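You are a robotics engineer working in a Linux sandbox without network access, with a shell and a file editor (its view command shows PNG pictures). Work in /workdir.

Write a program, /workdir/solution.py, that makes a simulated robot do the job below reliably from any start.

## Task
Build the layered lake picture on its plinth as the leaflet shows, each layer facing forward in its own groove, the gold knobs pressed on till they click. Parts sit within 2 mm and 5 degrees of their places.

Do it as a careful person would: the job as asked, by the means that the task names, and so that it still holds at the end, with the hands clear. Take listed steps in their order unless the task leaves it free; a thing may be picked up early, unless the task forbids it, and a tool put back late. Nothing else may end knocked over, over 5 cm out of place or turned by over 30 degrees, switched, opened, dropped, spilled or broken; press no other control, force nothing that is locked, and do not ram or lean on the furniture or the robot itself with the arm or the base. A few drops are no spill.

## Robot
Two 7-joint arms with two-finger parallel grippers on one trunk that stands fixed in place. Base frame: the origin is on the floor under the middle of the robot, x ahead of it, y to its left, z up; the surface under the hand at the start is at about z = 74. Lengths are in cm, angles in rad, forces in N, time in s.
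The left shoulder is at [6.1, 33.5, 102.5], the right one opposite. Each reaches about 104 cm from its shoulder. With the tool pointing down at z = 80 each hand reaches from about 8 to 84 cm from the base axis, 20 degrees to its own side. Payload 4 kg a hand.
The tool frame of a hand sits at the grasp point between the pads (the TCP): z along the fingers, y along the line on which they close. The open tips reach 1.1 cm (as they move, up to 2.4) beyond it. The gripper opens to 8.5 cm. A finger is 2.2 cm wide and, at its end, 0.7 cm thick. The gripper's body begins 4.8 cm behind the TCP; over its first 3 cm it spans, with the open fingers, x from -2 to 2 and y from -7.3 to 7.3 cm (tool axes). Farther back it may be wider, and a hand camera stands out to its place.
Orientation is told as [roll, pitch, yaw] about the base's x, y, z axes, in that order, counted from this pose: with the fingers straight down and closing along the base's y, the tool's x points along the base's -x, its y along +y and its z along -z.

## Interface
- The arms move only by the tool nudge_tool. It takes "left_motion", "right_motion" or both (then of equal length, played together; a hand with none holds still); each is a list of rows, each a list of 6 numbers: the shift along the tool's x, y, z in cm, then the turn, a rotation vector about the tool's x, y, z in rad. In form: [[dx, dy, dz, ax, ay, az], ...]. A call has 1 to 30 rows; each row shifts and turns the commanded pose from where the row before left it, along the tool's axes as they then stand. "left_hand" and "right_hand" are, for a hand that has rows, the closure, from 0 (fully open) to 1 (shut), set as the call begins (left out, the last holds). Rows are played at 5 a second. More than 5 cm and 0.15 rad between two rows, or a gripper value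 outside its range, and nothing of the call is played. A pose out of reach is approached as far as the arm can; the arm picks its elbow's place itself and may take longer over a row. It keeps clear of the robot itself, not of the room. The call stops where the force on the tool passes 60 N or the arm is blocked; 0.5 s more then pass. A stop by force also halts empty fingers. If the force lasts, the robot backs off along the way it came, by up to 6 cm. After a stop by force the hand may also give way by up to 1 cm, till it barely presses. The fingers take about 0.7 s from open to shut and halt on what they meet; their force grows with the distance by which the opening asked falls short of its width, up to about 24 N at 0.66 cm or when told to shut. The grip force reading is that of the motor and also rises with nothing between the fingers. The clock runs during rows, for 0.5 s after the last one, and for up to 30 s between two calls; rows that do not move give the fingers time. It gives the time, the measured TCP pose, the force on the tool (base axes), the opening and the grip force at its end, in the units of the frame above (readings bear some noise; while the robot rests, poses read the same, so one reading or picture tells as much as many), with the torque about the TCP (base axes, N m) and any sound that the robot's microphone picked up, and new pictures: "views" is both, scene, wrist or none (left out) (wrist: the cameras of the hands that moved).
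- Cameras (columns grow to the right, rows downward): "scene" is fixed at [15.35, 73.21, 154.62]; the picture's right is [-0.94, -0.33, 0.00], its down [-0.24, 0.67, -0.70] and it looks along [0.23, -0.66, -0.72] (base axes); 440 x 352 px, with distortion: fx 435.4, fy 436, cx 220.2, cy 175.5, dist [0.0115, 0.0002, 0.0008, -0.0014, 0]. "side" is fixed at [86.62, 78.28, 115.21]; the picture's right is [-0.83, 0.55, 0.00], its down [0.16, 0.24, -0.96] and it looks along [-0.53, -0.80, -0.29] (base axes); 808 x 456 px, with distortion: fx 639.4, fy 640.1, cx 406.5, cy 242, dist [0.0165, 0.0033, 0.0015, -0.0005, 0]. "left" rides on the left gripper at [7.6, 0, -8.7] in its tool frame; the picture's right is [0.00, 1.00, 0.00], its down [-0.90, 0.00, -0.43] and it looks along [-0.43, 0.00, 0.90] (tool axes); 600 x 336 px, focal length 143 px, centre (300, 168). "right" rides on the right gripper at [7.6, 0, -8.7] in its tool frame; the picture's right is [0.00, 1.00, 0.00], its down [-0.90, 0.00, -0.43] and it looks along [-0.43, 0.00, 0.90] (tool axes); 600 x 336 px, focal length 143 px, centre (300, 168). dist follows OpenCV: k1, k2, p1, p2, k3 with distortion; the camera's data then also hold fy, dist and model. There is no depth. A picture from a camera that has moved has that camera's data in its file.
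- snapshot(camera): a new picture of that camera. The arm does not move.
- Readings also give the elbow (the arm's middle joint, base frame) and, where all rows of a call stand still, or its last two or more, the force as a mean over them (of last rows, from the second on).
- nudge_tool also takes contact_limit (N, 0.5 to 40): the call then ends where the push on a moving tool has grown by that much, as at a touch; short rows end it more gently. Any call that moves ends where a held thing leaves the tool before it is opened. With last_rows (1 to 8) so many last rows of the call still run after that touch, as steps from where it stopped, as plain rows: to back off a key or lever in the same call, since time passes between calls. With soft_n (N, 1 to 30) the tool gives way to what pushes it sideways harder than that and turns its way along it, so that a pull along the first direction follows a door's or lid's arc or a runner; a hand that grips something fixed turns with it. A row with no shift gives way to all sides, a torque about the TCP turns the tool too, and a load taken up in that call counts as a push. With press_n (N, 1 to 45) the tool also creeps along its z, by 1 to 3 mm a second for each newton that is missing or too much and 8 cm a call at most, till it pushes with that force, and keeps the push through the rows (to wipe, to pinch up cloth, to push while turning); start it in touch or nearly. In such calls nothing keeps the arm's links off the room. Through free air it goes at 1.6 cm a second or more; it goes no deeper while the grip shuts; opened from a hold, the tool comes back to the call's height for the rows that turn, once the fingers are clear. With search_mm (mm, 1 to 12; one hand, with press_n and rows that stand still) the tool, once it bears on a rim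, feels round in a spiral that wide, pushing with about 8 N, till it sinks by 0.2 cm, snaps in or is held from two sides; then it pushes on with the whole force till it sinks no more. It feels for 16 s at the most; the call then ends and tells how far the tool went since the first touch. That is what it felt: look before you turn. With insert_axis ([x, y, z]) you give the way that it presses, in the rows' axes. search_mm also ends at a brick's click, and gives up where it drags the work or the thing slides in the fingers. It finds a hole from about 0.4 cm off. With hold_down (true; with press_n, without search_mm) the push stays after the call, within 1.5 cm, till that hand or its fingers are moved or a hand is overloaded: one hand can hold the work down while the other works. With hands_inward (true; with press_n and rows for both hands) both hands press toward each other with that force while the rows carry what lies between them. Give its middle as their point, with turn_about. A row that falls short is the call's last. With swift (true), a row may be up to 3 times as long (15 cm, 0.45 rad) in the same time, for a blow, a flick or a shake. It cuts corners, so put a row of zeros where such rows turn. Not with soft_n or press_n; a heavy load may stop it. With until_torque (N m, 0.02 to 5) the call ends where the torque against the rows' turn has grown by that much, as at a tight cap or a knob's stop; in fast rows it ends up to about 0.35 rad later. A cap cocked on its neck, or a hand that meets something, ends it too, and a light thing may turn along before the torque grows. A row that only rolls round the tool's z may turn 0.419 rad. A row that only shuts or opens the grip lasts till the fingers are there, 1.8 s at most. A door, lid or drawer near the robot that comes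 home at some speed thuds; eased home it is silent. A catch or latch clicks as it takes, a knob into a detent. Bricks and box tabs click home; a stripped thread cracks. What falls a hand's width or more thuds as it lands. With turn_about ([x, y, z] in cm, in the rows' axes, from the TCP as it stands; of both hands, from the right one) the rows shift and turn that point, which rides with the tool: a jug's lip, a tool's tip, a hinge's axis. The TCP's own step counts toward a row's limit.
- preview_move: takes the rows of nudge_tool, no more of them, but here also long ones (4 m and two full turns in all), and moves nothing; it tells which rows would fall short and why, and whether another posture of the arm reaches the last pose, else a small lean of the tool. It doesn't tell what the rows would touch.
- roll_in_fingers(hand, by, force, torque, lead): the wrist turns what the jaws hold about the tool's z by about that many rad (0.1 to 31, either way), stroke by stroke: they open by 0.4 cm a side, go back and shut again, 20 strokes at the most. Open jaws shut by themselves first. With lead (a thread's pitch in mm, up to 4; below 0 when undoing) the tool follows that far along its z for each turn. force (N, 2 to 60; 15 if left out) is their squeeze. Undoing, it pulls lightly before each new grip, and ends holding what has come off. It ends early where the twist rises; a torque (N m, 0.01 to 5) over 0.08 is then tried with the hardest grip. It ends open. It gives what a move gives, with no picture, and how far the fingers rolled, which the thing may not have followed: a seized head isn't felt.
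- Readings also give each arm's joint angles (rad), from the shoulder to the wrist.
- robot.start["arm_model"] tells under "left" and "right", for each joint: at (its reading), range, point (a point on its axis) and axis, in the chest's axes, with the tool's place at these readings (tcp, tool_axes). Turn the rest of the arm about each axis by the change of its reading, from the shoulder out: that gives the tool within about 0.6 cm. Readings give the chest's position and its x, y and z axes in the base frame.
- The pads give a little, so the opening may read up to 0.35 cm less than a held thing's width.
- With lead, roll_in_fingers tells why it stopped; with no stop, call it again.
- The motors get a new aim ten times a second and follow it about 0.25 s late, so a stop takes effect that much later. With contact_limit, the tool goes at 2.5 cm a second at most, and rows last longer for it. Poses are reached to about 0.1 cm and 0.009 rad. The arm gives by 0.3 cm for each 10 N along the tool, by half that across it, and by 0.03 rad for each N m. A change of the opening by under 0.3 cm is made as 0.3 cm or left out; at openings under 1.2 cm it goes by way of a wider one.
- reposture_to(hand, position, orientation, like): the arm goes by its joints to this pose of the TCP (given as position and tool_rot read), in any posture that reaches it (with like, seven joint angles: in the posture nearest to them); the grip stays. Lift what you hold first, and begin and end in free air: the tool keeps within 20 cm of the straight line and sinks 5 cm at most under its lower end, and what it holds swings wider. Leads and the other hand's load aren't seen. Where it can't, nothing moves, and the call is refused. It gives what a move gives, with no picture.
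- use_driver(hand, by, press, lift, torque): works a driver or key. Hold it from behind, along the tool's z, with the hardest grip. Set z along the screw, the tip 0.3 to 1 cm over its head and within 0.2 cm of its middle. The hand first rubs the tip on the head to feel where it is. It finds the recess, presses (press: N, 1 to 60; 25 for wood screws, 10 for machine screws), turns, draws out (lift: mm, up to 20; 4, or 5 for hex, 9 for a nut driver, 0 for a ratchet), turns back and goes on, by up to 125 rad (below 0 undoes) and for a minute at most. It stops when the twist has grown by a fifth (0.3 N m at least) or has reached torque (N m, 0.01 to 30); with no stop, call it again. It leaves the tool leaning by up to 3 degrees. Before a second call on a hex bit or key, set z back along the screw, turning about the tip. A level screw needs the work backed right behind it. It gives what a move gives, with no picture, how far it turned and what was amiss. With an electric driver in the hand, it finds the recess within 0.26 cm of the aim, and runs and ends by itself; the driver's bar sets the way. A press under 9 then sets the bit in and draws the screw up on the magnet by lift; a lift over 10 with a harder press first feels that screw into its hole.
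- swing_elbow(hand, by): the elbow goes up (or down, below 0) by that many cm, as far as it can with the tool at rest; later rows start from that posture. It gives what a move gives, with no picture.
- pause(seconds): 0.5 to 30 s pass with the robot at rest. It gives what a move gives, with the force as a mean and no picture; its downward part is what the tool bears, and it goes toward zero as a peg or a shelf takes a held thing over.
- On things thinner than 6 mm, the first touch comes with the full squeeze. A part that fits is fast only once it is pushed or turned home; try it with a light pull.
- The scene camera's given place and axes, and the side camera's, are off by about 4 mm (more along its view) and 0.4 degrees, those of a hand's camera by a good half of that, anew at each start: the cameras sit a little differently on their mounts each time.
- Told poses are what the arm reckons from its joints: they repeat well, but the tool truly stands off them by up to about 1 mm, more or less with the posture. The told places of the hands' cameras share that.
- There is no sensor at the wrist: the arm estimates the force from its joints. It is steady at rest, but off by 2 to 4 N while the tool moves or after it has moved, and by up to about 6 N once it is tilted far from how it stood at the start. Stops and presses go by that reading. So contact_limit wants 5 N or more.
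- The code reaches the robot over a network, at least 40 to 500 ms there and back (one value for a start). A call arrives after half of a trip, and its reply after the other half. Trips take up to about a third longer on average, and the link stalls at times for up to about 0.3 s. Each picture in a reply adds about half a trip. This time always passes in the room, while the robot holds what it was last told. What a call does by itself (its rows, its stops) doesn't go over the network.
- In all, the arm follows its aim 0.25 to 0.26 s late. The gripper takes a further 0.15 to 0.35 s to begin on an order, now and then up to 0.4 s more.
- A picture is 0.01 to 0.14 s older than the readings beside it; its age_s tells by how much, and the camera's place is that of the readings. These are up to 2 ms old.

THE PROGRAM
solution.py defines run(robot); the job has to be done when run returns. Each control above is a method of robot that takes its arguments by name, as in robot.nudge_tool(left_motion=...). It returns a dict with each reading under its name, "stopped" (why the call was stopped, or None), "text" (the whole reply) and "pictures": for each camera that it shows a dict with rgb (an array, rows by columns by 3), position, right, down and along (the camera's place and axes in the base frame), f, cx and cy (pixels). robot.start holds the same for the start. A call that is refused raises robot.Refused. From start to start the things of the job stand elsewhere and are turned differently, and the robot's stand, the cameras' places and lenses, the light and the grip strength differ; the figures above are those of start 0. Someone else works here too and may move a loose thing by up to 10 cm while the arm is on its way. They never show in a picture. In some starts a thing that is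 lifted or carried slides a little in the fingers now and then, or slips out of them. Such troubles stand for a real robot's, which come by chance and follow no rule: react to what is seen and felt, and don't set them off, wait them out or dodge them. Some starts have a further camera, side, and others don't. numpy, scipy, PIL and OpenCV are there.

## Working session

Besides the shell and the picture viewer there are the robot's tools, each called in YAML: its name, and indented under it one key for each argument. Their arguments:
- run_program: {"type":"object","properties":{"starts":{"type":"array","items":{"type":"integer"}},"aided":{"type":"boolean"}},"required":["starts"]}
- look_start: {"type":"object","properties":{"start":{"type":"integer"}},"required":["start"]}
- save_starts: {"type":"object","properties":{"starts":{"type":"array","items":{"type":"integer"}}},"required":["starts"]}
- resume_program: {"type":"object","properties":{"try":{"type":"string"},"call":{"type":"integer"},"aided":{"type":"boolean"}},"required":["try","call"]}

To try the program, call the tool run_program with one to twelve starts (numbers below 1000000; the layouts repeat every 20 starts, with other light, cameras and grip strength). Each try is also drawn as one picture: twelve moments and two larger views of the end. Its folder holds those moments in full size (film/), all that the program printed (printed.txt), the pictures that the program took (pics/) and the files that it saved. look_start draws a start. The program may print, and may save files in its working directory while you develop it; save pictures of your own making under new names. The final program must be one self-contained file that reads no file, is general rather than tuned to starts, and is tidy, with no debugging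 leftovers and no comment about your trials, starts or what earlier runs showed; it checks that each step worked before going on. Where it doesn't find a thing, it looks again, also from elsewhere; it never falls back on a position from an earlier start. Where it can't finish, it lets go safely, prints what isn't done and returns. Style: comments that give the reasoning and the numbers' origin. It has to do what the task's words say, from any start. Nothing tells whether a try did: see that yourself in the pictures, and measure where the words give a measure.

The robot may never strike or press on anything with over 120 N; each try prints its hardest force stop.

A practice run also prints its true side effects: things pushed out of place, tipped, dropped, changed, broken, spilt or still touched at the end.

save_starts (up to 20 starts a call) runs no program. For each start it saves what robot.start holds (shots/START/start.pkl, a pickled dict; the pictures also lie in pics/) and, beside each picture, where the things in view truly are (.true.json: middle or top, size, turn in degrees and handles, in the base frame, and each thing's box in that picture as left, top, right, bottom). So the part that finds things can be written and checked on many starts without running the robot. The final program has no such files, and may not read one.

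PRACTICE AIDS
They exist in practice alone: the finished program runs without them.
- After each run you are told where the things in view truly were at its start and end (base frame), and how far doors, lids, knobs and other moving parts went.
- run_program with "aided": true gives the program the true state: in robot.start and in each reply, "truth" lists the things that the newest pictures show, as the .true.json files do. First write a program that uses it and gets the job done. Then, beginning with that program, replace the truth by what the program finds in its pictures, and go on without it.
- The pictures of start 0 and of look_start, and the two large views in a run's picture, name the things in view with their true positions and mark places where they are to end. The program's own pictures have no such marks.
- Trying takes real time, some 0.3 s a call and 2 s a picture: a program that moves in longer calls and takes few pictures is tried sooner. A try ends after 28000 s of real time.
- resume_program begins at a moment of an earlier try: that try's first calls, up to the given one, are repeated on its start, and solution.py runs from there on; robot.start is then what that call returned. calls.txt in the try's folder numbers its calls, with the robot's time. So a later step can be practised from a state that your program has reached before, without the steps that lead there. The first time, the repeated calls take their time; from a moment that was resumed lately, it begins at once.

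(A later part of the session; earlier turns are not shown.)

```bash
cd /workdir; cat src/o_small.py
```

```text
    # ---- knobs and roses

    def obstacles(self):
        """What the gripper has to keep off once the frame is built; the frame comes first."""
        return [Box(self.plinth * Pose([0, SLOT[1], 0]), [-PLATE[0], -PANEL[1], 0], [PLATE[0], PANEL[1], PANEL[2] + PLATE[2]]),
                *self.furniture(), *(Box(self.plinth * seat, [-1, -1, 0], [1, 1, height]) for seat, height in self.crowns)]

    def close_looks(self, hand, point, taken):
        """Pictures of a point from three sides and from 15 cm up; from sides other than those already taken."""
        boxes, hull = self.obstacles(), np.r_[BODY, finger_points(6, 7)]
        options, extra = [], []
        for z in (15, 20, 24):
            for yaw in np.arange(12) * np.pi / 6:
                poses = [camera_over(point + about_z(yaw) @ [x, y, 0], point[2] + z, yaw) for x, y in ((2, -8), (-7, 0), (2, 8))]
                poses = [pose for pose in poses if clearance(pose(hull), boxes) > 1.2 and self.effort(hand, [pose]) < np.inf
                         and not any(box.hides(pose(MOUNT.p), point[None], 1.3)[0] for box in boxes[:1])]
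                ways = [pose for a, b in zip(poses, poses[1:]) for pose in hand.line(b, 2, a)]
                if len(poses) > 1 and all(clearance(pose(hull), boxes) > 0.8 for pose in ways):
                    options.append(poses)
                    extra.append(z + 6 * (3 - len(poses)) + sum(8 * np.cos(yaw - view.tool.yaw) ** 2 for view in taken[:1]))
            if sum(len(poses) == 3 for poses in options) > 4:
                break
        try:
            poses = self.easiest(hand, options, lambda poses: poses, np.array(extra))
        except Trouble:
            return []
        self.approach(hand, poses[0], 7.0)
        views = [hand.look()]
        for pose in poses[1:]:
            hand.move(pose)
            views.append(hand.look())
        return views

    def approach(self, hand, goal, opening=None):
        """Go to a pose: low, if the way there is free, else over the frame."""
        low = max(min(hand.aim.p[2], goal.p[2] + 4), goal.p[2], TABLE + 8)
        way, hull = hand.route(goal, low, hand.aim, hand.q), np.r_[BODY, finger_points(2, 7), [[0, 0, 5]]]
        boxes = self.obstacles()
        free = way and all(clearance(pose(hull), boxes) > 1.5 for pose in way[0] if pose.p[2] >= low - 0.01)
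        hand.travel(goal, low if free else hand.safe, opening)

    def inspect(self, hand, kind, point):
        """Look closely at a spot. Returns the pose of the part there and the ground round it, or None."""
        views = []
        for _ in range(3):
            views += self.close_looks(hand, point, views)
            outlines = [o for o in (Outline(view, point, kind, hand.table) for view in views) if 1.5 < o.area < 7]
            if len(outlines) < 2 or (kind is not PinkRose and (goldness(outlines) > 0) != (kind is Knob)):
                note("  not", kind.name, point, len(outlines), len(outlines) > 1 and goldness(outlines))
                return None
            pose, cost, lead = pose_small(outlines, kind, point)
            note("  small", kind.name, views[-1].index, pose([0, 0, 1 if kind is Knob else 1.3]), pose.R[:, 2], "cost %.2f lead %.2f" % (cost, lead))
            point = pose([0, 0, kind.middle])
            if cost > 2.2:                # not the same in all pictures: it may have been moved meanwhile
                views = []
            elif lead > 0.3 or len(views) > 3:
                # What rests on a level top has that top's height, which is known better than it is seen.
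                gap = LEVELS - lowest(pose, kind)
                gap = gap[np.abs(gap - 0.15).argmin()]
                pose = pose.raised(gap * (abs(gap - 0.15) < 0.4))
                return pose, Ground([outline.view for outline in outlines] + [self.overview], pose(kind.solid * [1.25, 1.25, 1]))
        return None

    def locate(self, hand, kind):
        """Find a loose part of this kind, from one high place after another."""
        middle = (self.plinth.p[:2] + self.board.p[:2]) / 2
        places = [middle + [-4, 0], middle + [8, 0], self.plinth.p[:2] + [-8, 14], self.plinth.p[:2] + [8, 12],
                  self.board.p[:2] + [-8, -14]]
        tried = []
        for place in [None] * (self.overview is not None) + places:
            if place is not None:
                self.overview = self.look_down(hand, place, TOP + 26, [0, np.pi])
            for point in self.hints + small_spots(self.overview, kind, self.obstacles()[:1], middle):
                taken = tried + self.emptied * (place is None) + [(self.plinth * seat).p for seat, _ in self.crowns]
                if not 12 < point[0] < self.leaflet_x + 3 or any(np.linalg.norm((point - other)[:2]) < 2 for other in taken):
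                    continue
                found = self.inspect(hand, kind, point)
                if found:
                    self.emptied.append(point)
                    return found
                tried.append(point)
            if place is not None:
                self.emptied = []
        raise Awkward("no loose %s is to be seen" % kind.name)

    def lookout(self, hand, kind, tool):
        """Where the hand stops to look, on its way to this pose at a seat."""
        if kind is Knob:                # the camera right above the pin
            return (tool * Pose(-MOUNT.p * [1, 1, 0])).raised(3.5)
        # The rose out of the hole's way: before it, or beside it where the arm is too short for that.
        poses = [tool.shifted(self.plinth.R @ [x, y, PEG + 2.2]) for x, y in ((0, -3.5), (-3, 0), (3, 0))]
        return max(poses, key=lambda pose: min(hand.chain.ceiling(pose), CLEAR + 2))

    def plan_carry(self, hand, kind, part, ground, goals, doubt):
        """How to carry a round part to one of the goals: (pick, put, grip), or None.

        The tool leans against the part's axis; about that axis it is free to turn, at both ends.
        At most doubt points of the gripper may lie where the pictures leave open if there is room.
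        """
        boxes, best = self.obstacles(), (np.inf, None)
        fingers, wide = finger_points(kind.width, kind.width + 1.2), finger_points(kind.width, kind.width + 2) * [1.4, 1, 1]
        spins = [flat(0, 0, 0, yaw) for yaw in np.radians(np.arange(0, 360, 18))]
        seat = self.plinth.inv(goals[0].p)
        seat = abs(seat[0]) < PLINTH[0] and abs(seat[1]) < PLINTH[1]

        def ends(places, grip, seat):
            """The places, in all their turns, at which the arm can hold a grip like this: (cost, roll, place, room)."""
            found = []
            for place in (place * spin for place in places for spin in spins):
                tool = place * grip
                if tool.R[2, 2] > -np.cos(0.9) or abs(tool.R[2, 1]) > 0.35:
                    continue
                ceiling = min(map(hand.chain.ceiling, [tool, self.lookout(hand, kind, tool)] if seat else [tool]))
                rise = ceiling - max(tool.p[2], TOP * seat)
                # The most room that any of these grips leaves: a shallow one, at an edge of the pads.
                room = max(clearance(tool(BODY - [x, 0, 0.9]), boxes) for x in (-0.8, 0.8)) if rise > 5 else 0
                q = hand.chain.posture(tool.raised(2), margin=0.25) if room > 0.3 and self_clear(tool) else None
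                if q is not None and (seat or ground.occupied(tool(BODY)) <= doubt / 8):
                    cost = 4 * max(abs(q[6]) - 2.2, 0) + 30 * bool(q[2]) + 30 * (1 + tool.R[2, 2]) + 20 * abs(tool.R[2, 1])
                    crowd = 0 if seat else ground.occupied(tool(wide))
                    cost += 60 * sum(np.linalg.norm(miss.p - tool.p) < 2 and abs(miss.R[:, 1] @ tool.R[:, 1]) > 0.9
                                     and miss.R[:, 2] @ tool.R[:, 2] > 0.95 for miss in self.misses)
                    found.append((cost + 0.3 * max(10 - rise, 0) + 0.3 * crowd, q[6], place, room))
            return found

        def free(ends, grip, seat, budget):
            """Those of them that leave room for this very grip: (cost, roll, place)."""
            found = []
            for cost, roll, place, room in (end for end in ends if end[0] < budget):
                tool = place * grip
                room = room if room > 4.5 else clearance(tool(BODY), boxes)
                if (room > (0.4 if doubt else 0.7) and clearance(tool(fingers), boxes) > 0.12
                        and (seat or ground.occupied(tool(fingers)) <= doubt)):
                    found.append((cost + max(15 / room - 6, 0), roll, place))
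            return found

        tilts = np.radians([tilt_of(part), tilt_of(goals[0])])
        families = [(30 * (1 - np.cos(abs(lean) - tilts)).max(), round_grips(kind, lean))
                    for lean in np.radians(sorted(np.arange(-172.5, 181, 7.5), key=abs))
                    if np.abs(abs(lean) - tilts).max() < 0.9]
        if kind is Knob and np.abs(np.cos(tilts)).max() < 0.1:
            families += [(0, end_grips(yaw)) for yaw in (0, np.pi)]
        for least, grips in families:
            if not grips or least + 8 * grips[0][0] > best[0]:
                continue
            usual = Pose(np.mean([grip.p for _, grip in grips], 0), grips[0][1].R)
            picks = ends([part], usual, False)
            puts = ends(goals, usual, seat) if any(free(picks, grip, False, best[0]) for _, grip in grips) else []
            for flaw, grip in grips:
                finishes = free(puts, grip, seat, best[0] - 8 * flaw)
                starts = free(picks, grip, False, best[0] - 8 * flaw - min(end[0] for end in finishes)) if finishes else []
                pairs = [(a[0] + b[0] + 8 * flaw + 0.7 * abs(a[1] - b[1]) + 0.5 * abs(a[1] - hand.q[6] - hand.q[2]), (a[2], b[2], grip))
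                         for a, b in product(starts, finishes)]
                best = min([best] + pairs, key=lambda option: option[0])
        return best[1]

    def take_small(self, hand, kind, part, grip):
        self.approach(hand, (part * grip).raised(3.5), kind.width + 1.2)
        shift = seen_shift(hand, hand.look(), kind, part)
        note("  before grip", shift)
        if shift is None or np.linalg.norm(shift) > 0.6:
            raise Trouble("the %s isn't where it was" % kind.name)
        self.misses.append(part * grip)
        held = self.take(hand, part, grip, kind.width, frail=kind is not Knob)
        self.misses.pop()
        hand.safe = CLEAR + 2
        hand.move((hand.aim.raised(2), 0.7))
        return held

    def free_spot(self, hand, heir, point, shunned):
        """A place near the point with bare, level ground all round, that the hand reaches and that suits the heir."""
        colours = self.overview.colours
        bare = np.where(footprint(self.board, BOARD[0] + 1, BOARD[1] + 1),
                        *(plan(self.overview, ground, TABLE + 0.4) > 0.5 for ground in (colours.plain, colours.table)))
        on = footprint(self.board, BOARD[0] - 3, BOARD[1] - 3)
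        off = ~footprint(self.board, BOARD[0] + 3, BOARD[1] + 3) & ~footprint(self.rack_board, BOARD[0] + 3, BOARD[1] + 3)
        room = ndimage.distance_transform_edt(ndimage.binary_closing(bare)) * CELL * (on | off)

        def distance(other):
            return np.linalg.norm(GRID - other[:2], axis=-1)

        for other in shunned:
            room[near(other, 6)] = 0
        cost = (0.2 * distance(point) + np.abs(distance(heir.chain.points[1]) - 40) + 8 * np.maximum(6 - room, 0)
                + 3 * np.maximum(distance(hand.chain.points[1]) - 64, 0)
                + 2 * np.maximum(np.abs(distance(self.plinth.p) - 28) - 6, 0) + 2 * np.maximum(34 - GRID[..., 0], 0)
                + 2 * np.maximum(GRID[..., 0] + 12 - self.leaflet_x, 0) + 10 * ~on + 1000 * (room < 2.5))
        at = np.unravel_index(cost.argmin(), cost.shape)
        if room[at] < 2.5:
            raise Trouble("there is no free place on the table")
        return np.r_[GRID[at], TABLE + BOARD[2] * on[at]]

    @staticmethod
    def resting(kind, spot, tilt, heading):
        pose = along(tilted(tilt, heading))
        return pose.shifted(spot - [*pose([0, 0, kind.middle])[:2], lowest(pose, kind) - 0.05])

    def put_down(self, hand, kind, goal):
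        """Set a held knob or rose down, the tool at this pose, and draw back."""
        hand.travel(goal.raised(2.2), hand.safe)
        hand.touch(goal.p[2])
        hand.let_go(kind.width + 0.9, 4)

    def plan_step(self, hand, kind, part, ground, goal, shunned):
        """The next carry, if there is one, and the hand that is to go on from there (None if it ends at the goal)."""
        def carry(hand, part, goals):
            return self.plan_carry(hand, kind, part, ground, goals, doubt) if goals else None

        def ready(part):
            return round(tilt_of(part)) in kind.ready

        def rests(spot, tilt, drop=0.0):
            return [self.resting(kind, spot, tilt, heading).raised(drop) for heading in headings(tilt)]

        def onward(hand, part):
            return carry(hand, part, [goal] if ready(part) else rests(spots[hand], *kind.rests[0]))

        here, other = part([0, 0, kind.middle]), self.other(hand)
        shunned.append(here)
        spots = {heir: self.free_spot(hand, heir, here, shunned) for heir in (hand, other)}
        for doubt in (0, 8, 32):
            way = onward(hand, part)
            if way:
                return way, None if ready(part) else hand
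            if all(np.linalg.norm(here - point) > 2 for point in self.passed_on) and onward(other, part):
                self.passed_on.append(here)
                raise Awkward("the %s is easier for the other hand" % kind.name)
            for heir, spot in spots.items():
                for tilt, drop in kind.rests:
                    puts, ends = rests(spot, tilt, drop), rests(spot, min(tilt, 90))
                    way = carry(hand, part, puts) and carry(hand, part, [put for put, end in zip(puts, ends) if onward(heir, end)])
                    if way:
                        return way, heir
        # Failing all that, it is brought as it lies to where there is more room.
        return carry(hand, part, rests(spots[hand], tilt_of(part))), hand

    def plan_shove(self, hand, kind, part, ground):
        """The first and the last pose in which the shut fingers can push a part toward the open."""
        middle, boxes, options = part([0, 0, kind.middle]), self.obstacles(), []
        tips, top = finger_points(0, 0.2), part(kind.body)[:, 2].max()
        for heading, length in product(range(0, 360, 10), (4.5, 7)):
            way = tilted(90, heading)
            track = middle + np.outer(np.linspace(0, length, 8), way)
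            # The table ends some 21 cm before the boards' middle.
            if clearance(track, boxes) < clearance(track[:1], boxes) - 0.15 or track[-1, 0] < min(self.board.p[0] - 16, middle[0]):
                continue
            room = sum(min(box.distance(track[-1:])[0], 4) for box in boxes)
            for side, lean, aside, depth in product((90, 270), np.arange(-0.75, 0.8, 0.25), (0, -0.6, 0.6), (0.9, 0.4)):
                tool = hand_down(middle, np.radians(heading + side), lean) * Pose([aside, 0, -finger_reach(0)])
                tool = tool.raised(top - depth - tool(tips)[:, 2].min())
                poses = [tool.shifted(k * way) for k in np.linspace(-3.6, length - 2, 4)]
                options.append((3 * abs(lean) + abs(aside) - 2 * depth - room, poses))
        for _, poses in sorted(options, key=lambda option: option[0]):
            if (all(clearance(pose(tips), boxes) > 0.2 and clearance(pose(BODY), boxes) > 0.6 for pose in poses)
                    and ground.occupied(poses[0](tips)) < 8 and self_clear(poses[0]) and self.effort(hand, poses) < np.inf):
                return poses[0], poses[-1]
        raise Awkward("the %s can't be gripped as it lies" % kind.name)

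    def shove(self, hand, kind, part, ground):
        """Free a part that lies too close to something to be gripped."""
        first, last = self.plan_shove(hand, kind, part, ground)
        note("  shove", first.p, last.p, "lean %.0f" % (180 - tilt_of(first)))
        self.approach(hand, first.raised(4), 0)
        if not hand.advance(first, 0.4, 6):
            hand.advance(last, 0.4, 6)
        hand.move(hand.aim.shifted(0.1 * (first.p - last.p) + 4 * UP))

    def fetch_small(self, hand, kind, goal):
        """Pick up a part in a grip that will do at the goal; one that lies awkwardly is first turned over."""
        found, shunned = self.locate(hand, kind), []
        for _ in range(5):
            way, heir = self.plan_step(hand, kind, *found, goal, shunned)
            if way is None:
                self.shove(hand, kind, *found)
                raise Trouble("the %s can't be gripped as it lies" % kind.name)
            pick, put, grip = way
            note("  way", heir and heir.side, put.p, "lean %.0f pick %.0f put %.0f" % (180 - tilt_of(grip), 180 - tilt_of(pick * grip), 180 - tilt_of(put * grip)), grip.R[2, 0] < 0, grip.inv([0, 0, np.mean(kind.flank)]))
            held = self.take_small(hand, kind, pick, grip)
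            if heir is None:
                return held, put
            self.put_down(hand, kind, put * held.inv)
            self.emptied = [point for point in self.emptied if np.linalg.norm(point - put.p) > 4]
            if heir is not hand:
                raise Awkward("the %s is easier for the other hand" % kind.name)
            found = self.inspect(hand, kind, put([0, 0, kind.middle]))
            if found is None:
                raise Trouble("the %s has rolled away" % kind.name)
        raise Awkward("the %s can't be gripped as it lies" % kind.name)

    def place_knob(self, hand, seat):
        """Put a knob loosely over its pin. Returns the tool's pose there and the middle of the knob's top."""
        top = Pose([0, SLOT[1], PANEL[2] + PLATE[2]])
        held, put = self.fetch_small(hand, Knob, self.plinth * seat)
        grip = (self.plinth * seat).inv * put * held.inv
        # The frame has some play on the plinth, so the pin is found from the plate, seen from right above it.
        view = self.hover(hand, lambda plinth: [self.lookout(hand, Knob, plinth * seat * grip)], held, [-1, -1, 0], [1, 1, 3.5])
        plate, fit = refine([view], self.plinth * top, fitted_plate_edges, [0.15, 0.15, 0.03, 0, 0, 0.01], (3, 1.5))
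        note("  plate", view.index, fit.x[:3], np.degrees(fit.x[5]), fit.error[:2], fit.count, fit.sought)
        home = plate * top.inv * seat * grip
        depth = PIN - PLATE[2]
        # A touch off the pin's middle tells how far the knob has slid in the pads.
        aside = home.shifted(0.35 * home.R[:, 1])
        hand.move(aside.raised(3.5), aside.raised(depth + 2))
        rim = hand.touch(home.p[2] + depth - 0.25)
        note("  rim %.2f" % (rim - home.p[2] - depth))
        # The hole has under 1 mm of play and the arm scatters by half that, so the nearest places get two goes.
        if not hand.feed(home, rim, max(rim - depth, home.p[2]) + 0.2, pattern(0.11, 0.25) + pattern(0.1, 0.42)):
            raise Trouble("the knob doesn't go on its pin")
        middle = np.r_[(hand.pose * held).p[:2], (self.plinth * seat).p[2] + Knob.height]
        hand.let_go(Knob.width + 0.8, 3.5)
        return home, middle

    def set_knob(self, hand, sign):
        seat = Pose([sign * SLOT[0], SLOT[1], PANEL[2] + PLATE[2]])
        tool, middle = self.place_knob(hand, seat)
        # The pads would slide along the knob before it clicks, so their tips press it home: squarely, if the arm can.
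        upright = hand_down(middle + 4.5 * UP, tool.yaw - np.pi)
        if hand.chain.follow(hand.line(upright), hand.q) is not None:
            tool = upright
        for _ in range(2):
            high = hand.feel(tool, middle, 0.7)
            note("  top %.2f" % high)
            if high < -0.35:
                raise Trouble("the knob isn't on its pin")
            clicked = any(hand.press(force) for force in (16, 22, 30, 38))
            note("  pressed", clicked, hand.pose.p - tool.p)
            hand.rise(4)
            if clicked:
                self.crowns.append((seat, Knob.height))
                return
        raise GiveUp("the knob doesn't click")

    def looks_seated(self, hand, kind, seat):
        """Whether the pictures show a rose upright and low in its hole."""
        pose, _ = self.inspect(hand, kind, seat([0, 0, kind.middle])) or (Pose(), None)
        return tilt_of(pose) < 1 and np.linalg.norm(pose.p - seat.p) < 0.8 and pose.p[2] < seat.p[2] + 0.15

    def set_rose(self, hand, kind, sign):
        seat = Pose([sign * ROSE_HOLE[0], ROSE_HOLE[1], -PEG])
        # The pads reach past the flower for a surer hold; the rose drops the last 0.55 cm by itself.
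        held, put = self.fetch_small(hand, kind, (self.plinth * seat).raised(0.55))
        grip = (self.plinth * seat).inv * put.raised(-0.55) * held.inv
        view = self.hover(hand, lambda plinth: [self.lookout(hand, kind, plinth * seat * grip)],
                          held, [-1.2, -1.2, -1], [1.2, 1.2, kind.height])
        plinth, fit = refine([view], self.plinth, plinth_edges, [0.15, 0.15, 0.03, 0, 0, 0.01], (3, 1.5), self.boxes)
        note("  front", view.index, fit.x[:3], np.degrees(fit.x[5]), fit.error[:2], fit.count, fit.sought)
        home = plinth * seat * grip
        # A touch beside the hole tells how far the rose has slid in the pads.
        aside = home.shifted(-sign * plinth.R[:, 0])
        hand.move(aside.raised(PEG + 2.2))
        rim = hand.touch(home.p[2] + PEG - 0.5)
        note("  rim %.2f" % (rim - home.p[2] - PEG))
        end = max(rim - PEG, home.p[2] + 0.55) + 0.05
        if not hand.feed(home, rim, end, [np.zeros(3)]):
            hand.press(9, 2, search_mm=4)
            note("  search", hand.pose.p - home.p, "%.2f %.2f" % (rim - hand.pose.p[2], rim - end))
            if hand.pose.p[2] > rim - 0.6 * (rim - end) and not hand.feed(home, rim, end, pattern(0.11, 0.4)):
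                raise Trouble("the %s doesn't go into its hole" % kind.name)
        hand.let_go(kind.width + 0.6, 3)
        top = (plinth * seat)([0, -0.4, kind.height])           # off the middle, for room at the frame
        high = hand.feel(home, top, 0.7)
        note("  rose top %.2f" % high)
        if high > 0.15:
            hand.press(8)
            high = hand.feel(home, top, 0.7)
            note("  pressed, top %.2f" % high)
        hand.rise(4)
        if abs(high) > 0.35 and not self.looks_seated(hand, kind, plinth * seat):
            self.hints = [top]
            raise Trouble("the %s isn't in its hole" % kind.name)
        self.crowns.append((seat, kind.height))

    # ---- the whole job

    def recover(self, hand):
        """After a failed step: put back what the hand holds, and take the hand up."""
        if hand.origin and hand.width > 0.15:
            place, opening = hand.origin
            try:
                self.park(self.other(hand))
                hand.travel(place.raised(5), hand.safe)
            except Trouble:
                place = place.at_height(TABLE + 2.5)        # then wherever it is, but set down, not dropped
            hand.touch(place.p[2])
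            hand.let_go(opening, 4)
        hand.origin, hand.safe, self.overview = None, CLEAR, None
        # Where the other arm or a joint's stop is in the way, the hand rises nearer to its own side.
        inward = unit((hand.chain.points[1] + [36, 0, 0] - hand.aim.p) * [1, 1, 0])
        for shift in (0, 5, 10):
            with suppress(Awkward):
                pose = hand.aim.shifted(shift * inward)
                return hand.move(pose.at_height(max(pose.p[2], min(CLEAR, hand.chain.ceiling(pose)))))

    def attempt(self, step, hand, *arguments):
        """Do a step; where it fails, start it afresh. A knob or rose may then go to the other hand."""
        self.last, self.astray, self.hints, self.active = None, False, [], hand
        for tries in range(12):
            try:
                note("==", step.__name__, [getattr(a, "name", a) for a in arguments], hand.side, hand.robot.n, "t%.0f" % hand.robot.t)
                if not self.astray:
                    self.use(hand)
                return step(hand, *arguments)
            except FAILURES as why:
                reason = why
                note("!!", step.__name__, why, hand.robot.n, traceback.format_exc()[-400:] * (not isinstance(why, Trouble)))
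                print("!!", step.__name__, why)
                # A big part that has fallen, or has failed twice from its place in the kit, is sought anew.
                if self.last and isinstance(why, Lost):
                    self.last = self.active.pose * self.active.held
                self.astray = bool(self.last and (self.astray or tries or isinstance(why, Lost)))
                with suppress(*FAILURES):
                    self.active.look()
                    self.recover(self.active)
                if step in (self.set_knob, self.set_rose) and isinstance(why, Awkward):
                    hand = self.other(hand)
        raise GiveUp(reason)

    def build(self):
        right, left = self.right, self.left
        steps = [("the look at the kit", self.survey, right),
                 ("the first side", self.set_side, right),
                 ("the second side", self.set_side, right),
                 *(("the " + layer.name, self.set_layer, left, layer) for layer in LAYERS),
                 ("the top plate", self.set_plate, right),
                 ("the left knob", self.set_knob, right, -1),
                 ("the right knob", self.set_knob, right, 1),
                 ("the green rose", self.set_rose, right, GreenRose, 1),
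                 ("the pink rose", self.set_rose, right, PinkRose, -1)]
        for number, (_, *step) in enumerate(steps):
            try:
                self.attempt(*step)
            except GiveUp as why:
                print("Stopped: %s. Not done: %s." % (why, ", ".join(name for name, *_ in steps[number:])))
                break
        else:
            print("The lake picture is built.")
        for hand in (self.left, self.right):
            with suppress(*FAILURES):
                self.park(hand)
```

```bash
cd /workdir; cat src/a_head.py src/b_arm.py
```

```text
from contextlib import suppress
from functools import cache
from itertools import product

import cv2
import numpy as np
from scipy import ndimage
from scipy.optimize import linear_sum_assignment
from scipy.spatial.transform import Rotation

UP = np.array([0.0, 0.0, 1.0])
HAND_DOWN = np.diag([-1.0, 1.0, -1.0])      # tool axes at roll = pitch = yaw = 0


class Trouble(Exception):
    """A step did not work, and may be tried afresh."""


class Lost(Trouble):
    """The carried part is no longer in the fingers."""


class Awkward(Trouble):
    """This hand can't get at something; the other one may."""


class GiveUp(Exception):
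    """A step did not work, and another try would not help."""


FAILURES = (Trouble, ValueError, IndexError, cv2.error)     # the others arise where a picture shows nothing to fit


def unit(v):
    v = np.asarray(v, float)
    return v / np.linalg.norm(v)


def turn(vector):
    return cv2.Rodrigues(np.asarray(vector, float))[0]


def turn_of(matrix):
    return Rotation.from_matrix(matrix).as_rotvec()


def about_z(angle):
    return turn([0.0, 0.0, angle])


def wrap(angle):
    return (angle + np.pi) % (2 * np.pi) - np.pi


class Pose:
    """A rigid frame: R holds its axes as columns, p is its origin (cm)."""

    def __init__(self, p=(0, 0, 0), R=None):
        self.p = np.array(p, float)
        self.R = np.eye(3) if R is None else np.array(R, float)

    def __mul__(self, other):
        return Pose(self.p + self.R @ other.p, self.R @ other.R)

    def __call__(self, points):
        return np.asarray(points, float) @ self.R.T + self.p

    @property
    def inv(self):
        return Pose(-self.R.T @ self.p, self.R.T)

    @property
    def yaw(self):
        return np.arctan2(self.R[1, 0], self.R[0, 0])

    def shifted(self, by):
        return Pose(self.p + by, self.R)

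    def raised(self, by):
        return Pose(self.p + by * UP, self.R)

    def at_height(self, z):
        return Pose([self.p[0], self.p[1], z], self.R)

    def moved(self, step):
        """Shifted and turned along its own axes by a 6-vector."""
        return self * Pose(step[:3], turn(step[3:]))


def flat(x, y, z, yaw):
    return Pose([x, y, z], about_z(yaw))


def hand_down(p, yaw, lean=0.0):
    """Fingers down. The camera lies toward yaw + 180 degrees; a lean lowers it."""
    return Pose(p, about_z(yaw) @ HAND_DOWN @ turn([0, -lean, 0]))


# ---------------------------------------------------------------- arms

class Chain:
    """Kinematics of one arm, from the model given with the start."""

    def __init__(self, start, side):
        model = start["arm_model"][side]
        chest = Pose(start["chest position"], np.array(start["chest axes"]).T)
        self.q0 = np.array(model["at"])
        self.limits = np.array(model["range"])
        self.points = chest(model["point"])
        self.axes = np.array([unit(chest.R @ a) for a in model["axis"]])
        axes = Rotation.from_matrix(np.array(model["tool_axes"]).T).as_matrix()
        self.tool = chest * Pose(model["tcp"], axes)
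        self.wrist = np.linalg.norm(self.tool.p - self.points[5])
        # Shoulder to wrist, with the elbow still bent by half a radian.
        self.span = 0.968 * np.linalg.norm(np.diff(self.points[1::2], axis=0), axis=1).sum()
        self.wall = -np.inf           # the y of a wall on the robot's right

    def ceiling(self, pose):
        """The greatest height at which the arm can hold the tool over this place."""
        wrist = pose.p - self.wrist * pose.R[:, 2] - self.points[1]
        rise = self.span ** 2 - wrist[0] ** 2 - wrist[1] ** 2
        return pose.p[2] - wrist[2] + np.sqrt(rise) if rise > 0 else -np.inf

    def forward(self, q):
        R, t, points, axes = np.eye(3), np.zeros(3), [], []
        for point, axis, angle in zip(self.points, self.axes, q - self.q0):
            points.append(R @ point + t)
            axes.append(R @ axis)
            step = turn(axis * angle)
            t = t + R @ (point - step @ point)
            R = R @ step
        return Pose(t, R) * self.tool, np.array(points), np.array(axes)

    def error(self, pose, q):
        """The way from the tool to the pose, and the Jacobian; 30 cm count as one radian."""
        now, points, axes = self.forward(q)
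        error = np.r_[(pose.p - now.p) / 30, cv2.Rodrigues(pose.R @ now.R.T)[0].ravel()]
        return error, np.vstack([np.cross(axes, now.p - points).T / 30, axes.T])

    def solve(self, pose, q):
        """Newton steps from q; the third joint (the elbow's swing) stays as it is."""
        q = np.array(q, float)
        for _ in range(30):
            error, J = self.error(pose, q)
            if np.linalg.norm(error) < 5e-4:
                return q
            J[:, 2] = 0
            step = np.linalg.solve(J.T @ J + 1e-4 * np.eye(7), J.T @ error)
            q += step * min(1.0, 0.6 / np.abs(step).max())
        return None

    def follow(self, poses, q):
        """The joints after these poses, moving as little as they can, as rows move them.

        None if a joint comes near its stop or the arm nearly stretches or straightens its wrist.
        """
        q = np.array(q, float)
        least = min(0.12, self.room(q) - 0.01)
        for pose in poses:
            for _ in range(2):
                error, J = self.error(pose, q)
                q += J.T @ np.linalg.solve(J @ J.T + 1e-4 * np.eye(6), error)
            if np.linalg.norm(error) > 0.03 or self.room(q) < least or q[3] < 0.3:
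                return None
        return q if self.off_wall(q) else None

    def off_wall(self, q):
        """Whether the elbow, some 5 cm thick, keeps clear of the wall."""
        return self.forward(q)[1][3, 1] > self.wall + 8

    def room(self, q):
        """Least distance of a joint from its stop (rad). The elbow needs far less: the pose fixes its bend."""
        return np.minimum(q - self.limits[:, 0], (self.limits[:, 1] - q) * [1, 1, 1, 6, 1, 1, 1]).min()

    def posture(self, pose, swings=(0.0, 0.3, -0.3, 0.6, -0.6), margin=0.15):
        """An elbow-up posture that reaches the pose with room at all stops, or None."""
        wrist = pose.p - self.wrist * pose.R[:, 2] - self.points[0]
        heading = np.arctan2(wrist[1], wrist[0])
        roll = (heading - pose.yaw) * self.axes[0][2]
        for swing in swings:
            q = self.solve(pose, [heading * self.axes[0][2], 0.6, swing, 1.5, 0, 1.1, -roll])
            if q is not None and self.room(wrap(q)) > margin and q[5] > 0.15 and abs(q[4]) < 2.0 and self.off_wall(q):
                return wrap(q)
        return None


class Hand:
    """One arm with its gripper and camera."""

    def __init__(self, robot, side):
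        self.robot, self.side = robot, side
        self.chain = Chain(robot.start, side)
        self.closure = 0.0
        self.fix = Pose()             # the camera's true frame within the told one
        self.safe = CLEAR             # the height at which hand and load pass over everything
        self.origin = None            # where it gripped what it holds, and with what opening it came
        self.held = Pose()            # the last thing that it gripped, in the tool's frame
        self.table = None             # the table's tint in this camera
        self.bias = np.zeros(3)       # the tool's place by the camera's reading, less that by its own
        self.read(robot.start)
        self.aim = self.pose          # the commanded pose, from which rows count
        self.sure = True              # False where a touch has left the aim only roughly known

    def read(self, reply):
        side = self.side
        self.reply = reply
        R = Rotation.from_euler("xyz", reply[side + "_tool_rot"]).as_matrix() @ HAND_DOWN
        self.pose = Pose(reply[side + "_position"] + self.bias, R)
        self.q = np.array(reply[side + "_joint angles"])
        self.force = np.array(reply[side + "_force"])
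        self.width = reply[side + "_gripper_width"]

    def call(self, control, **arguments):
        try:
            self.read(getattr(self.robot, control)(**arguments))
        except self.robot.Refused as why:
            raise Awkward("the %s arm refused a move: %s" % (self.side, why))

    def play(self, poses, opening=None, **options):
        """Send the poses as rows. Returns why the call stopped, or None."""
        if opening is not None:
            self.closure = float(np.clip(1 - opening / 8.5, 0, 1))
        for first in range(0, len(poses), 30):
            rows, last = [], self.aim
            for pose in poses[first:first + 30]:
                step = last.inv * pose
                rows.append([float(v) for v in np.r_[step.p, turn_of(step.R)]])
                last = pose
            arguments = {self.side + "_motion": rows, **options}
            if opening is not None and first == 0:
                arguments[self.side + "_hand"] = self.closure
            self.call("nudge_tool", **arguments)
            self.aim = last
            if self.reply["stopped"] or "press_n" in options or "soft_n" in options:
                self.aim, self.sure = self.pose, False
            if self.reply["stopped"]:
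                return self.reply["stopped"]
        return None

    def line(self, goal, step=4.0, start=None):
        """Poses on the straight way to the goal, at most step cm and 0.147 rad apart."""
        start = start or self.aim
        swing = turn_of(start.R.T @ goal.R)
        n = int(max(1, np.ceil(np.linalg.norm(goal.p - start.p) / step - 1e-6),
                    np.ceil(np.linalg.norm(swing) / 0.147)))
        return [Pose(start.p + (goal.p - start.p) * k / n, start.R @ turn(swing * k / n))
                for k in range(1, n + 1)]

    def check(self, stopped):
        if stopped and "left the tool" in stopped:
            self.call("pause", seconds=0.5)
            if self.width < 8.5 * (1 - self.closure) + 0.12:       # a part that has only shifted keeps the fingers apart
                self.origin = None
                raise Lost("the part slipped out of the %s hand" % self.side)
        if stopped:
            raise Trouble("the %s hand %s" % (self.side, stopped))

    def arrive(self, stopped):
        """Check a move through free air, and keep the aim in step with the readings."""
        self.check(stopped)
        for _ in range(2):
            off = self.aim.inv * self.pose
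            off = np.r_[off.p, turn_of(off.R)]
            short = self.sure and (np.linalg.norm(off[:3]) > 0.4 or np.linalg.norm(off[3:]) > 0.02)
            if not short:
                self.aim = self.aim.moved(off * (0.4 if self.sure else 1.0))
                self.sure = True
                return
            self.check(self.play([self.aim] * 3))         # it may only be lagging
        self.aim, self.sure = self.pose, False
        raise Awkward("the %s hand fell short of its aim" % self.side)

    def advance(self, goal, step, force):
        """Straight to the goal, or till something bears. Returns whether it did."""
        stopped = self.play(self.line(goal, step), contact_limit=force)
        if stopped and "as much as was asked" not in stopped:
            self.check(stopped)
        return bool(stopped)

    def lower(self, z, step=0.4, force=6):
        return self.advance(self.aim.at_height(z), step, force)

    def touch(self, z):
        """Lower a held part so slowly that it won't be pushed along in the pads. Returns the height reached."""
        self.lower(z, 0.1, 5)
        return self.pose.p[2]

    def feed(self, aim, rim, end, shifts):
        """Lower a part past a rim, down to the end (both heights of the TCP). Returns whether it went in.

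        Where it lands on the rim it is lifted, and tried again at the next shift.
        """
        ahead = about_z(aim.yaw)
        for shift in shifts:
            self.move(self.aim.at_height(rim + 0.35), aim.shifted(ahead @ shift).at_height(rim + 0.35))
            # 0.35 cm too deep means about 4 N, whatever the force reading does.
            self.lower(rim - 0.35, 0.15, 5)
            if self.pose.p[2] < rim - 0.15 and self.touch(end) < rim - 0.6 * (rim - end):
                note("  fed", shift, self.pose.p - aim.p, "%.2f %.2f" % (rim - self.pose.p[2], rim - end))
                return True
            note("  miss", shift, self.pose.p - aim.p, "%.2f" % (rim - self.pose.p[2]))
        return False

    def press(self, force, rows=5, **options):
        """Push straight down with this force, however the tool leans. Returns whether something clicked."""
        down = (self.aim.R.T @ -UP).tolist()
        stopped = self.play([self.aim] * rows, press_n=force, insert_axis=down, **options)
        if stopped and "left the tool" in stopped:
            self.check(stopped)
        return any(sound in str(self.reply.get("heard")) for sound in ("snap", "click"))

    def move(self, *legs, opening=None, **options):
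        """Straight moves that end in free air; a leg is a pose or (pose, cm per row)."""
        poses = []
        for leg in legs:
            goal, step = leg if isinstance(leg, tuple) else (leg, 4.0)
            poses += self.line(goal, step, poses[-1] if poses else None)
        self.arrive(self.play(poses, opening, **options))

    def route(self, goal, height, start, q):
        """Rows up to the height, across and down, and the joints after them; None if there are none.

        The tool turns about the vertical the short way, or the long way if a joint forbids that.
        Far out, the way sinks under the height as far as the arm's length demands.
        """
        def lowered(pose):
            return pose.at_height(min(pose.p[2], max(self.chain.ceiling(pose), min(start.p[2], goal.p[2]))))

        first, over = (pose.at_height(max(height, pose.p[2])) for pose in (start, goal))
        up = self.line(lowered(first), start=start) if lowered(first).p[2] > start.p[2] else []
        down = self.line(goal, start=lowered(over)) if lowered(over).p[2] > goal.p[2] else []
        whole = over.R @ first.R.T
        short = np.arctan2(whole[1, 0] - whole[0, 1], whole[0, 0] + whole[1, 1])
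        tilt = turn_of((about_z(short) @ first.R).T @ over.R)
        way = max(np.linalg.norm(over.p - first.p), np.linalg.norm(lowered(over).p - lowered(first).p))
        for spin in (short, short - np.copysign(2 * np.pi, short)):
            n = int(max(1, np.ceil(way / 4.0), np.ceil((abs(spin) + np.linalg.norm(tilt)) / 0.145)))
            rows = list(up)
            for k in np.arange(1, n + 1) / n:
                pose = Pose(first.p + (over.p - first.p) * k, about_z(spin * k) @ first.R @ turn(tilt * k))
                rows += self.line(lowered(pose), 4.9, rows[-1] if rows else start)
            rows += down or self.line(goal, start=rows[-1])[int(np.allclose(goal.p, rows[-1].p)):]
            end = self.chain.follow(rows, q)
            if end is not None:
                return rows, end
        return None

    def travel(self, goal, height=0.0, opening=None):
        """Go to the goal by way of the height; by the joints where rows can't do it."""
        if abs(self.q[2]) > 1.0:              # rows let the elbow drift sideways over time
            self.call("swing_elbow", hand=self.side, by=30)
        way = self.route(goal, height, self.aim, self.q)
        if way:
            self.arrive(self.play(way[0], opening))
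            return

        def high(pose):                       # going by the joints, the tool may sink by some cm on the way
            return pose.at_height(max(pose.p[2], min(height + 4, self.chain.ceiling(pose))))

        # The change of posture ends over the goal, or nearer to the place where the arm has most freedom.
        inward = (self.chain.points[1] * [1, 0.7, 0] + [36, 0, 0] - goal.p) * [1, 1, 0]
        for share in (0, 0.3, 0.6, 1):
            via = high(goal.shifted(share * inward))
            q = self.chain.posture(via)
            if q is not None and (share == 0 or self.route(goal, height, via, q)):
                self.move(high(self.aim), opening=opening)
                with suppress(Awkward):
                    self.reposture(via, q)
                    return self.arrive(self.play(self.route(goal, height, via, q)[0] if share else self.line(goal)))
        raise Awkward("out of the %s hand's reach" % self.side)

    def reposture(self, goal, q):
        angles = Rotation.from_matrix(goal.R @ HAND_DOWN).as_euler("xyz")
        self.call("reposture_to", hand=self.side, position=(goal.p - self.bias).tolist(),
                  orientation=angles.tolist(), like=q.tolist())
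        self.aim = self.pose if self.reply["stopped"] else goal
        self.arrive(self.reply["stopped"])

    def grip(self, opening):
        """Drive the fingers to this opening (cm) and wait for them."""
        self.play([self.aim], opening)
        return self.width

    def pinch(self, width):
        """Close on a frail thing in the least steps there are (0.3 cm, about 12 N) till it is held."""
        def bears(opening):
            self.play([self.aim] * 3, opening)
            return self.reply[self.side + "_gripper_force"] > 11

        for opening in np.arange(width + 0.24, width - 1.1, -0.31):
            if bears(opening) and bears(None):          # the motor's force also rises while the fingers move
                break
        return self.width

    def rise(self, by):
        """Go up by that much, or as far as the arm reaches."""
        with suppress(Awkward):
            self.move(self.aim.raised(by))

    def let_go(self, opening, rise):
        self.grip(opening)
        self.origin, self.safe = None, CLEAR
        self.rise(rise)

    def feel(self, pose, point, depth, height=1.5):
        """Lower the shut fingertips, turned as in the pose, on a point. Returns how far over it they stop."""
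        # Of fingers that lean by 15 degrees only the lower edge touches.
        tip = [np.interp(pose.R[2, 0], [-0.26, -0.1, 0.1, 0.26], [1, 0, 0, -1]), 0, finger_reach(0)]
        over = pose.shifted(point - pose(tip))
        self.move(over.raised(height), opening=0)
        self.grip(0)
        return self.touch(over.p[2] - depth) - over.p[2]

    def look(self):
        """A picture. Its camera pose is the finest reading there is, so it also trims the others."""
        view = View(self.robot.snapshot(camera=self.side)["pictures"][self.side], self.fix, self.width)
        if self.table is None:
            self.table = table_tint(view)
        view.colours = Colours(view.rgb, self.table)
        trim = 0.3 * (view.tool.p - self.pose.p)
        self.bias = self.bias + trim
        self.aim, self.pose = self.aim.shifted(trim), self.pose.shifted(trim)
        return view
```

```bash
cd /workdir; cat src/c_view.py | sed -n 1,120p; sed -n 1,75p src/e_plan.py
```

```text
# ---------------------------------------------------------------- pictures

# The hand camera's nominal place on the tool (from the robot's description).
MOUNT = Pose([7.56, 0.0, -8.73], np.array([[0, 1, 0], [-0.9025, 0, -0.4307], [-0.4307, 0, 0.9025]]).T)


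def finger_reach(opening):
    """How far the tips stand beyond the TCP; they move on an arc as they shut."""
    return 2.4 - 1.3 * (max(opening, 0.0) / 8.5) ** 2.6


class Box:
    """A box given by its frame and its lower and upper corner in that frame."""

    def __init__(self, pose, low, high):
        self.pose, self.low, self.high = pose, np.array(low, float), np.array(high, float)

    def hides(self, eye, points, grow=0.0):
        """Whether the box, grown all round, lies between the eye above and each point under its top."""
        back = self.pose.inv
        a = back(eye)
        ray = back(points) - a
        ray[np.abs(ray) < 1e-9] = 1e-9
        t0, t1 = (self.low - grow - a) / ray, (self.high + grow - a) / ray
        enter, leave = np.minimum(t0, t1).max(1), np.maximum(t0, t1).min(1)
        top = self.pose((self.low + self.high) / 2)[2] + np.abs(self.pose.R[2]) @ (self.high - self.low) / 2
        return (enter < leave) & (enter < 1) & (leave > 0) & (points[:, 2] < top - 0.15)

    def distance(self, points):
        local = self.pose.inv(points)
        return np.linalg.norm(np.maximum(0, np.maximum(self.low - local, local - self.high)), axis=1)


class View:
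    """A hand camera's picture. fix is the camera's true frame within the told one."""

    def __init__(self, picture, fix, opening):
        axes = np.array([picture["right"], picture["down"], picture["along"]], float).T
        self.told = Pose(picture["position"], Rotation.from_matrix(axes).as_matrix())
        self.camera = self.told * fix
        self.tool = self.told * MOUNT.inv
        self.opening = opening
        self.f = float(picture["f"])
        self.centre = np.array([picture["cx"] - 0.5, picture["cy"] - 0.5])   # as array indices
        self.rgb = np.asarray(picture["rgb"], np.float32)
        if picture.get("dist") is not None:
            (cx, cy), fy = self.centre, picture.get("fy", self.f)
            self.rgb = cv2.undistort(self.rgb, np.array([[self.f, 0, cx], [0, fy, cy], [0, 0, 1]]),
                                     np.array(picture["dist"], float), None,
                                     np.array([[self.f, 0, cx], [0, self.f, cy], [0, 0, 1]]))

    def pixels(self, points, camera=None):
        local = (camera or self.camera).inv(points)
        return self.f * local[..., :2] / np.maximum(local[..., 2:], 0.1) + self.centre

    def rays(self, pixels):
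        plane = (np.asarray(pixels, float) - self.centre) / self.f
        return np.concatenate([plane, np.ones_like(plane[..., :1])], -1) @ self.camera.R.T

    def on_level(self, pixels, z):
        rays = self.rays(pixels)
        return self.camera.p + rays * (z - self.camera.p[2]) / rays[..., 2:]

    def sample(self, pixels, image=None):
        pixels = np.asarray(pixels, np.float32)
        grid = pixels.reshape(pixels.shape[0], -1, 2)
        image = self.rgb if image is None else image
        out = cv2.remap(image, grid, None, cv2.INTER_LINEAR, borderMode=cv2.BORDER_REPLICATE)
        return out.reshape(pixels.shape[:-1] + image.shape[2:])

    def inside(self, pixels, margin=3):
        height, width = self.rgb.shape[:2]
        return (pixels > margin).all(-1) & (pixels < [width - 1 - margin, height - 1 - margin]).all(-1)

    def shows(self, points, boxes=(), grow=0.25):
        """Whether points are in the picture, and hidden neither by the gripper nor by boxes."""
        half, tip = self.opening / 2, finger_reach(self.opening)
        gripper = [Box(self.tool, [-2, -4.5, -12], [2, 4.5, -5.9])]
        for hand in (self.tool, self.tool * flat(0, 0, 0, np.pi)):      # each finger, and the links behind it
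            gripper += [Box(hand, [-1.1, half, -3], [1.1, half + 1.3, tip]),
                        Box(hand, [-1.3, half, -12], [1.3, 7.3, tip - 4.2])]
        seen = self.inside(self.pixels(points))
        for box in [*gripper, *boxes]:
            seen &= ~box.hides(self.camera.p, points, grow)
        return seen


def woodness(rgb):
    """Red over green, which shade hardly changes: wood 0.16, board 0.02, table -0.03."""
    return (rgb[..., 0] - rgb[..., 1]) / (rgb[..., 0] + rgb[..., 1] + 12)


def lightness(rgb):
    return np.log(rgb.sum(-1) + 20)


def any_change(rgb):
    return np.log(rgb + 10)


def ink(rgb):
    """High for what is dyed or dark, low for the white board."""
    return (rgb.max(-1) - 2 * rgb.min(-1)) / 100


class Edges:
    """Points on a part's edges, each with the edge's direction and the way out of the part.

    cue maps colours to a number that falls by at least drop from inside to outside,
    or to three numbers of which one changes by that much.
    """

    def __init__(self, points, along, out, cue, drop):
        self.points = np.asarray(points, float).reshape(-1, 3)
        self.along = np.broadcast_to(along, self.points.shape)
        self.out = np.broadcast_to(out, self.points.shape)
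        self.cue, self.drop = cue, drop



# ---------------------------------------------------------------- the table from above

TABLE = 74.0                    # its height, from the robot's description
BOARD = (14.0, 12.5, 0.8)       # half sizes and thickness of the two white boards
CELL = 0.3
GRID = np.stack(np.meshgrid(np.arange(10, 85, CELL), np.arange(-66, 54, CELL), indexing="ij"), -1)


def level(z):
    return np.concatenate([GRID, np.full(GRID.shape[:2] + (1,), float(z))], -1)


def footprint(pose, half_x, half_y):
    local = (GRID - pose.p[:2]) @ pose.R[:2, :2]
    return (np.abs(local) < [half_x, half_y]).all(-1)


def near(point, radius):
    return np.linalg.norm(GRID - point[:2], axis=-1) < radius


def plan(view, image, z):
    """A picture's values as they would lie on a level plane; nan where that isn't in sight."""
    pixels = view.pixels(level(z))
    tips = view.pixels(view.tool([1.1, 0, 2.7]))[1]
    values = view.sample(pixels, np.asarray(image, np.float32))
    values[~view.inside(pixels) | (pixels[..., 1] > tips)] = np.nan
    return values


def tint(rgb):
    """Log red over green, log blue over green, log green: light only shifts the last."""
    logs = np.log(np.asarray(rgb, np.float32) + 4)
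    return np.stack([logs[..., 0] - logs[..., 1], logs[..., 2] - logs[..., 1], logs[..., 1]], -1)


def table_tint(view):
    """The table's tint: the greener of the two big pale surfaces, table and boards."""
    seen = plan(view, tint(cv2.blur(view.rgb, (3, 3))), TABLE)[GRID[..., 0] > 20]
    seen = seen[(np.abs(seen[:, :2]) < 0.3).all(1) & (seen[:, 2] > 4.2)]
    if len(seen) < 1000:
        raise Trouble("the table isn't in sight")
    return np.median(seen[seen[:, 0] < np.percentile(seen[:, 0], 15) + 0.04], 0)


class Colours:
    """What a picture's pixels are made of, judged against the table's tint."""

    def __init__(self, rgb, table):
        self.base, self.tint = table, tint(rgb) - table
        self.red, self.blue, self.light = np.moveaxis(self.tint, -1, 0)
        self.glare = rgb[..., 1] > 228          # only a sunlit board is this bright; it loses its tint
        self.strength = np.hypot(self.red - 0.06, self.blue + 0.02)
        self.hue = np.degrees(np.arctan2(self.blue + 0.02, self.red - 0.06))

    def dyed(self, low, high, strength):
        return ((self.hue - low) % 360 < high - low) & (self.strength > strength)

    @property
    def plain(self):                # bare table or board, in light or in shade
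        return (self.strength < 0.15) & (self.light > -0.8)

    @property
    def table(self):
        return self.plain & (self.red < 0.04) & ~self.glare

    @property
    def wood(self):
        return self.dyed(-60, -25, 0.19)

    @property
    def teal(self):
        return (self.red < -0.05) & (np.abs(self.blue) < 0.25) & ((self.light < -0.15) | (self.blue - self.red > 0.2))
```

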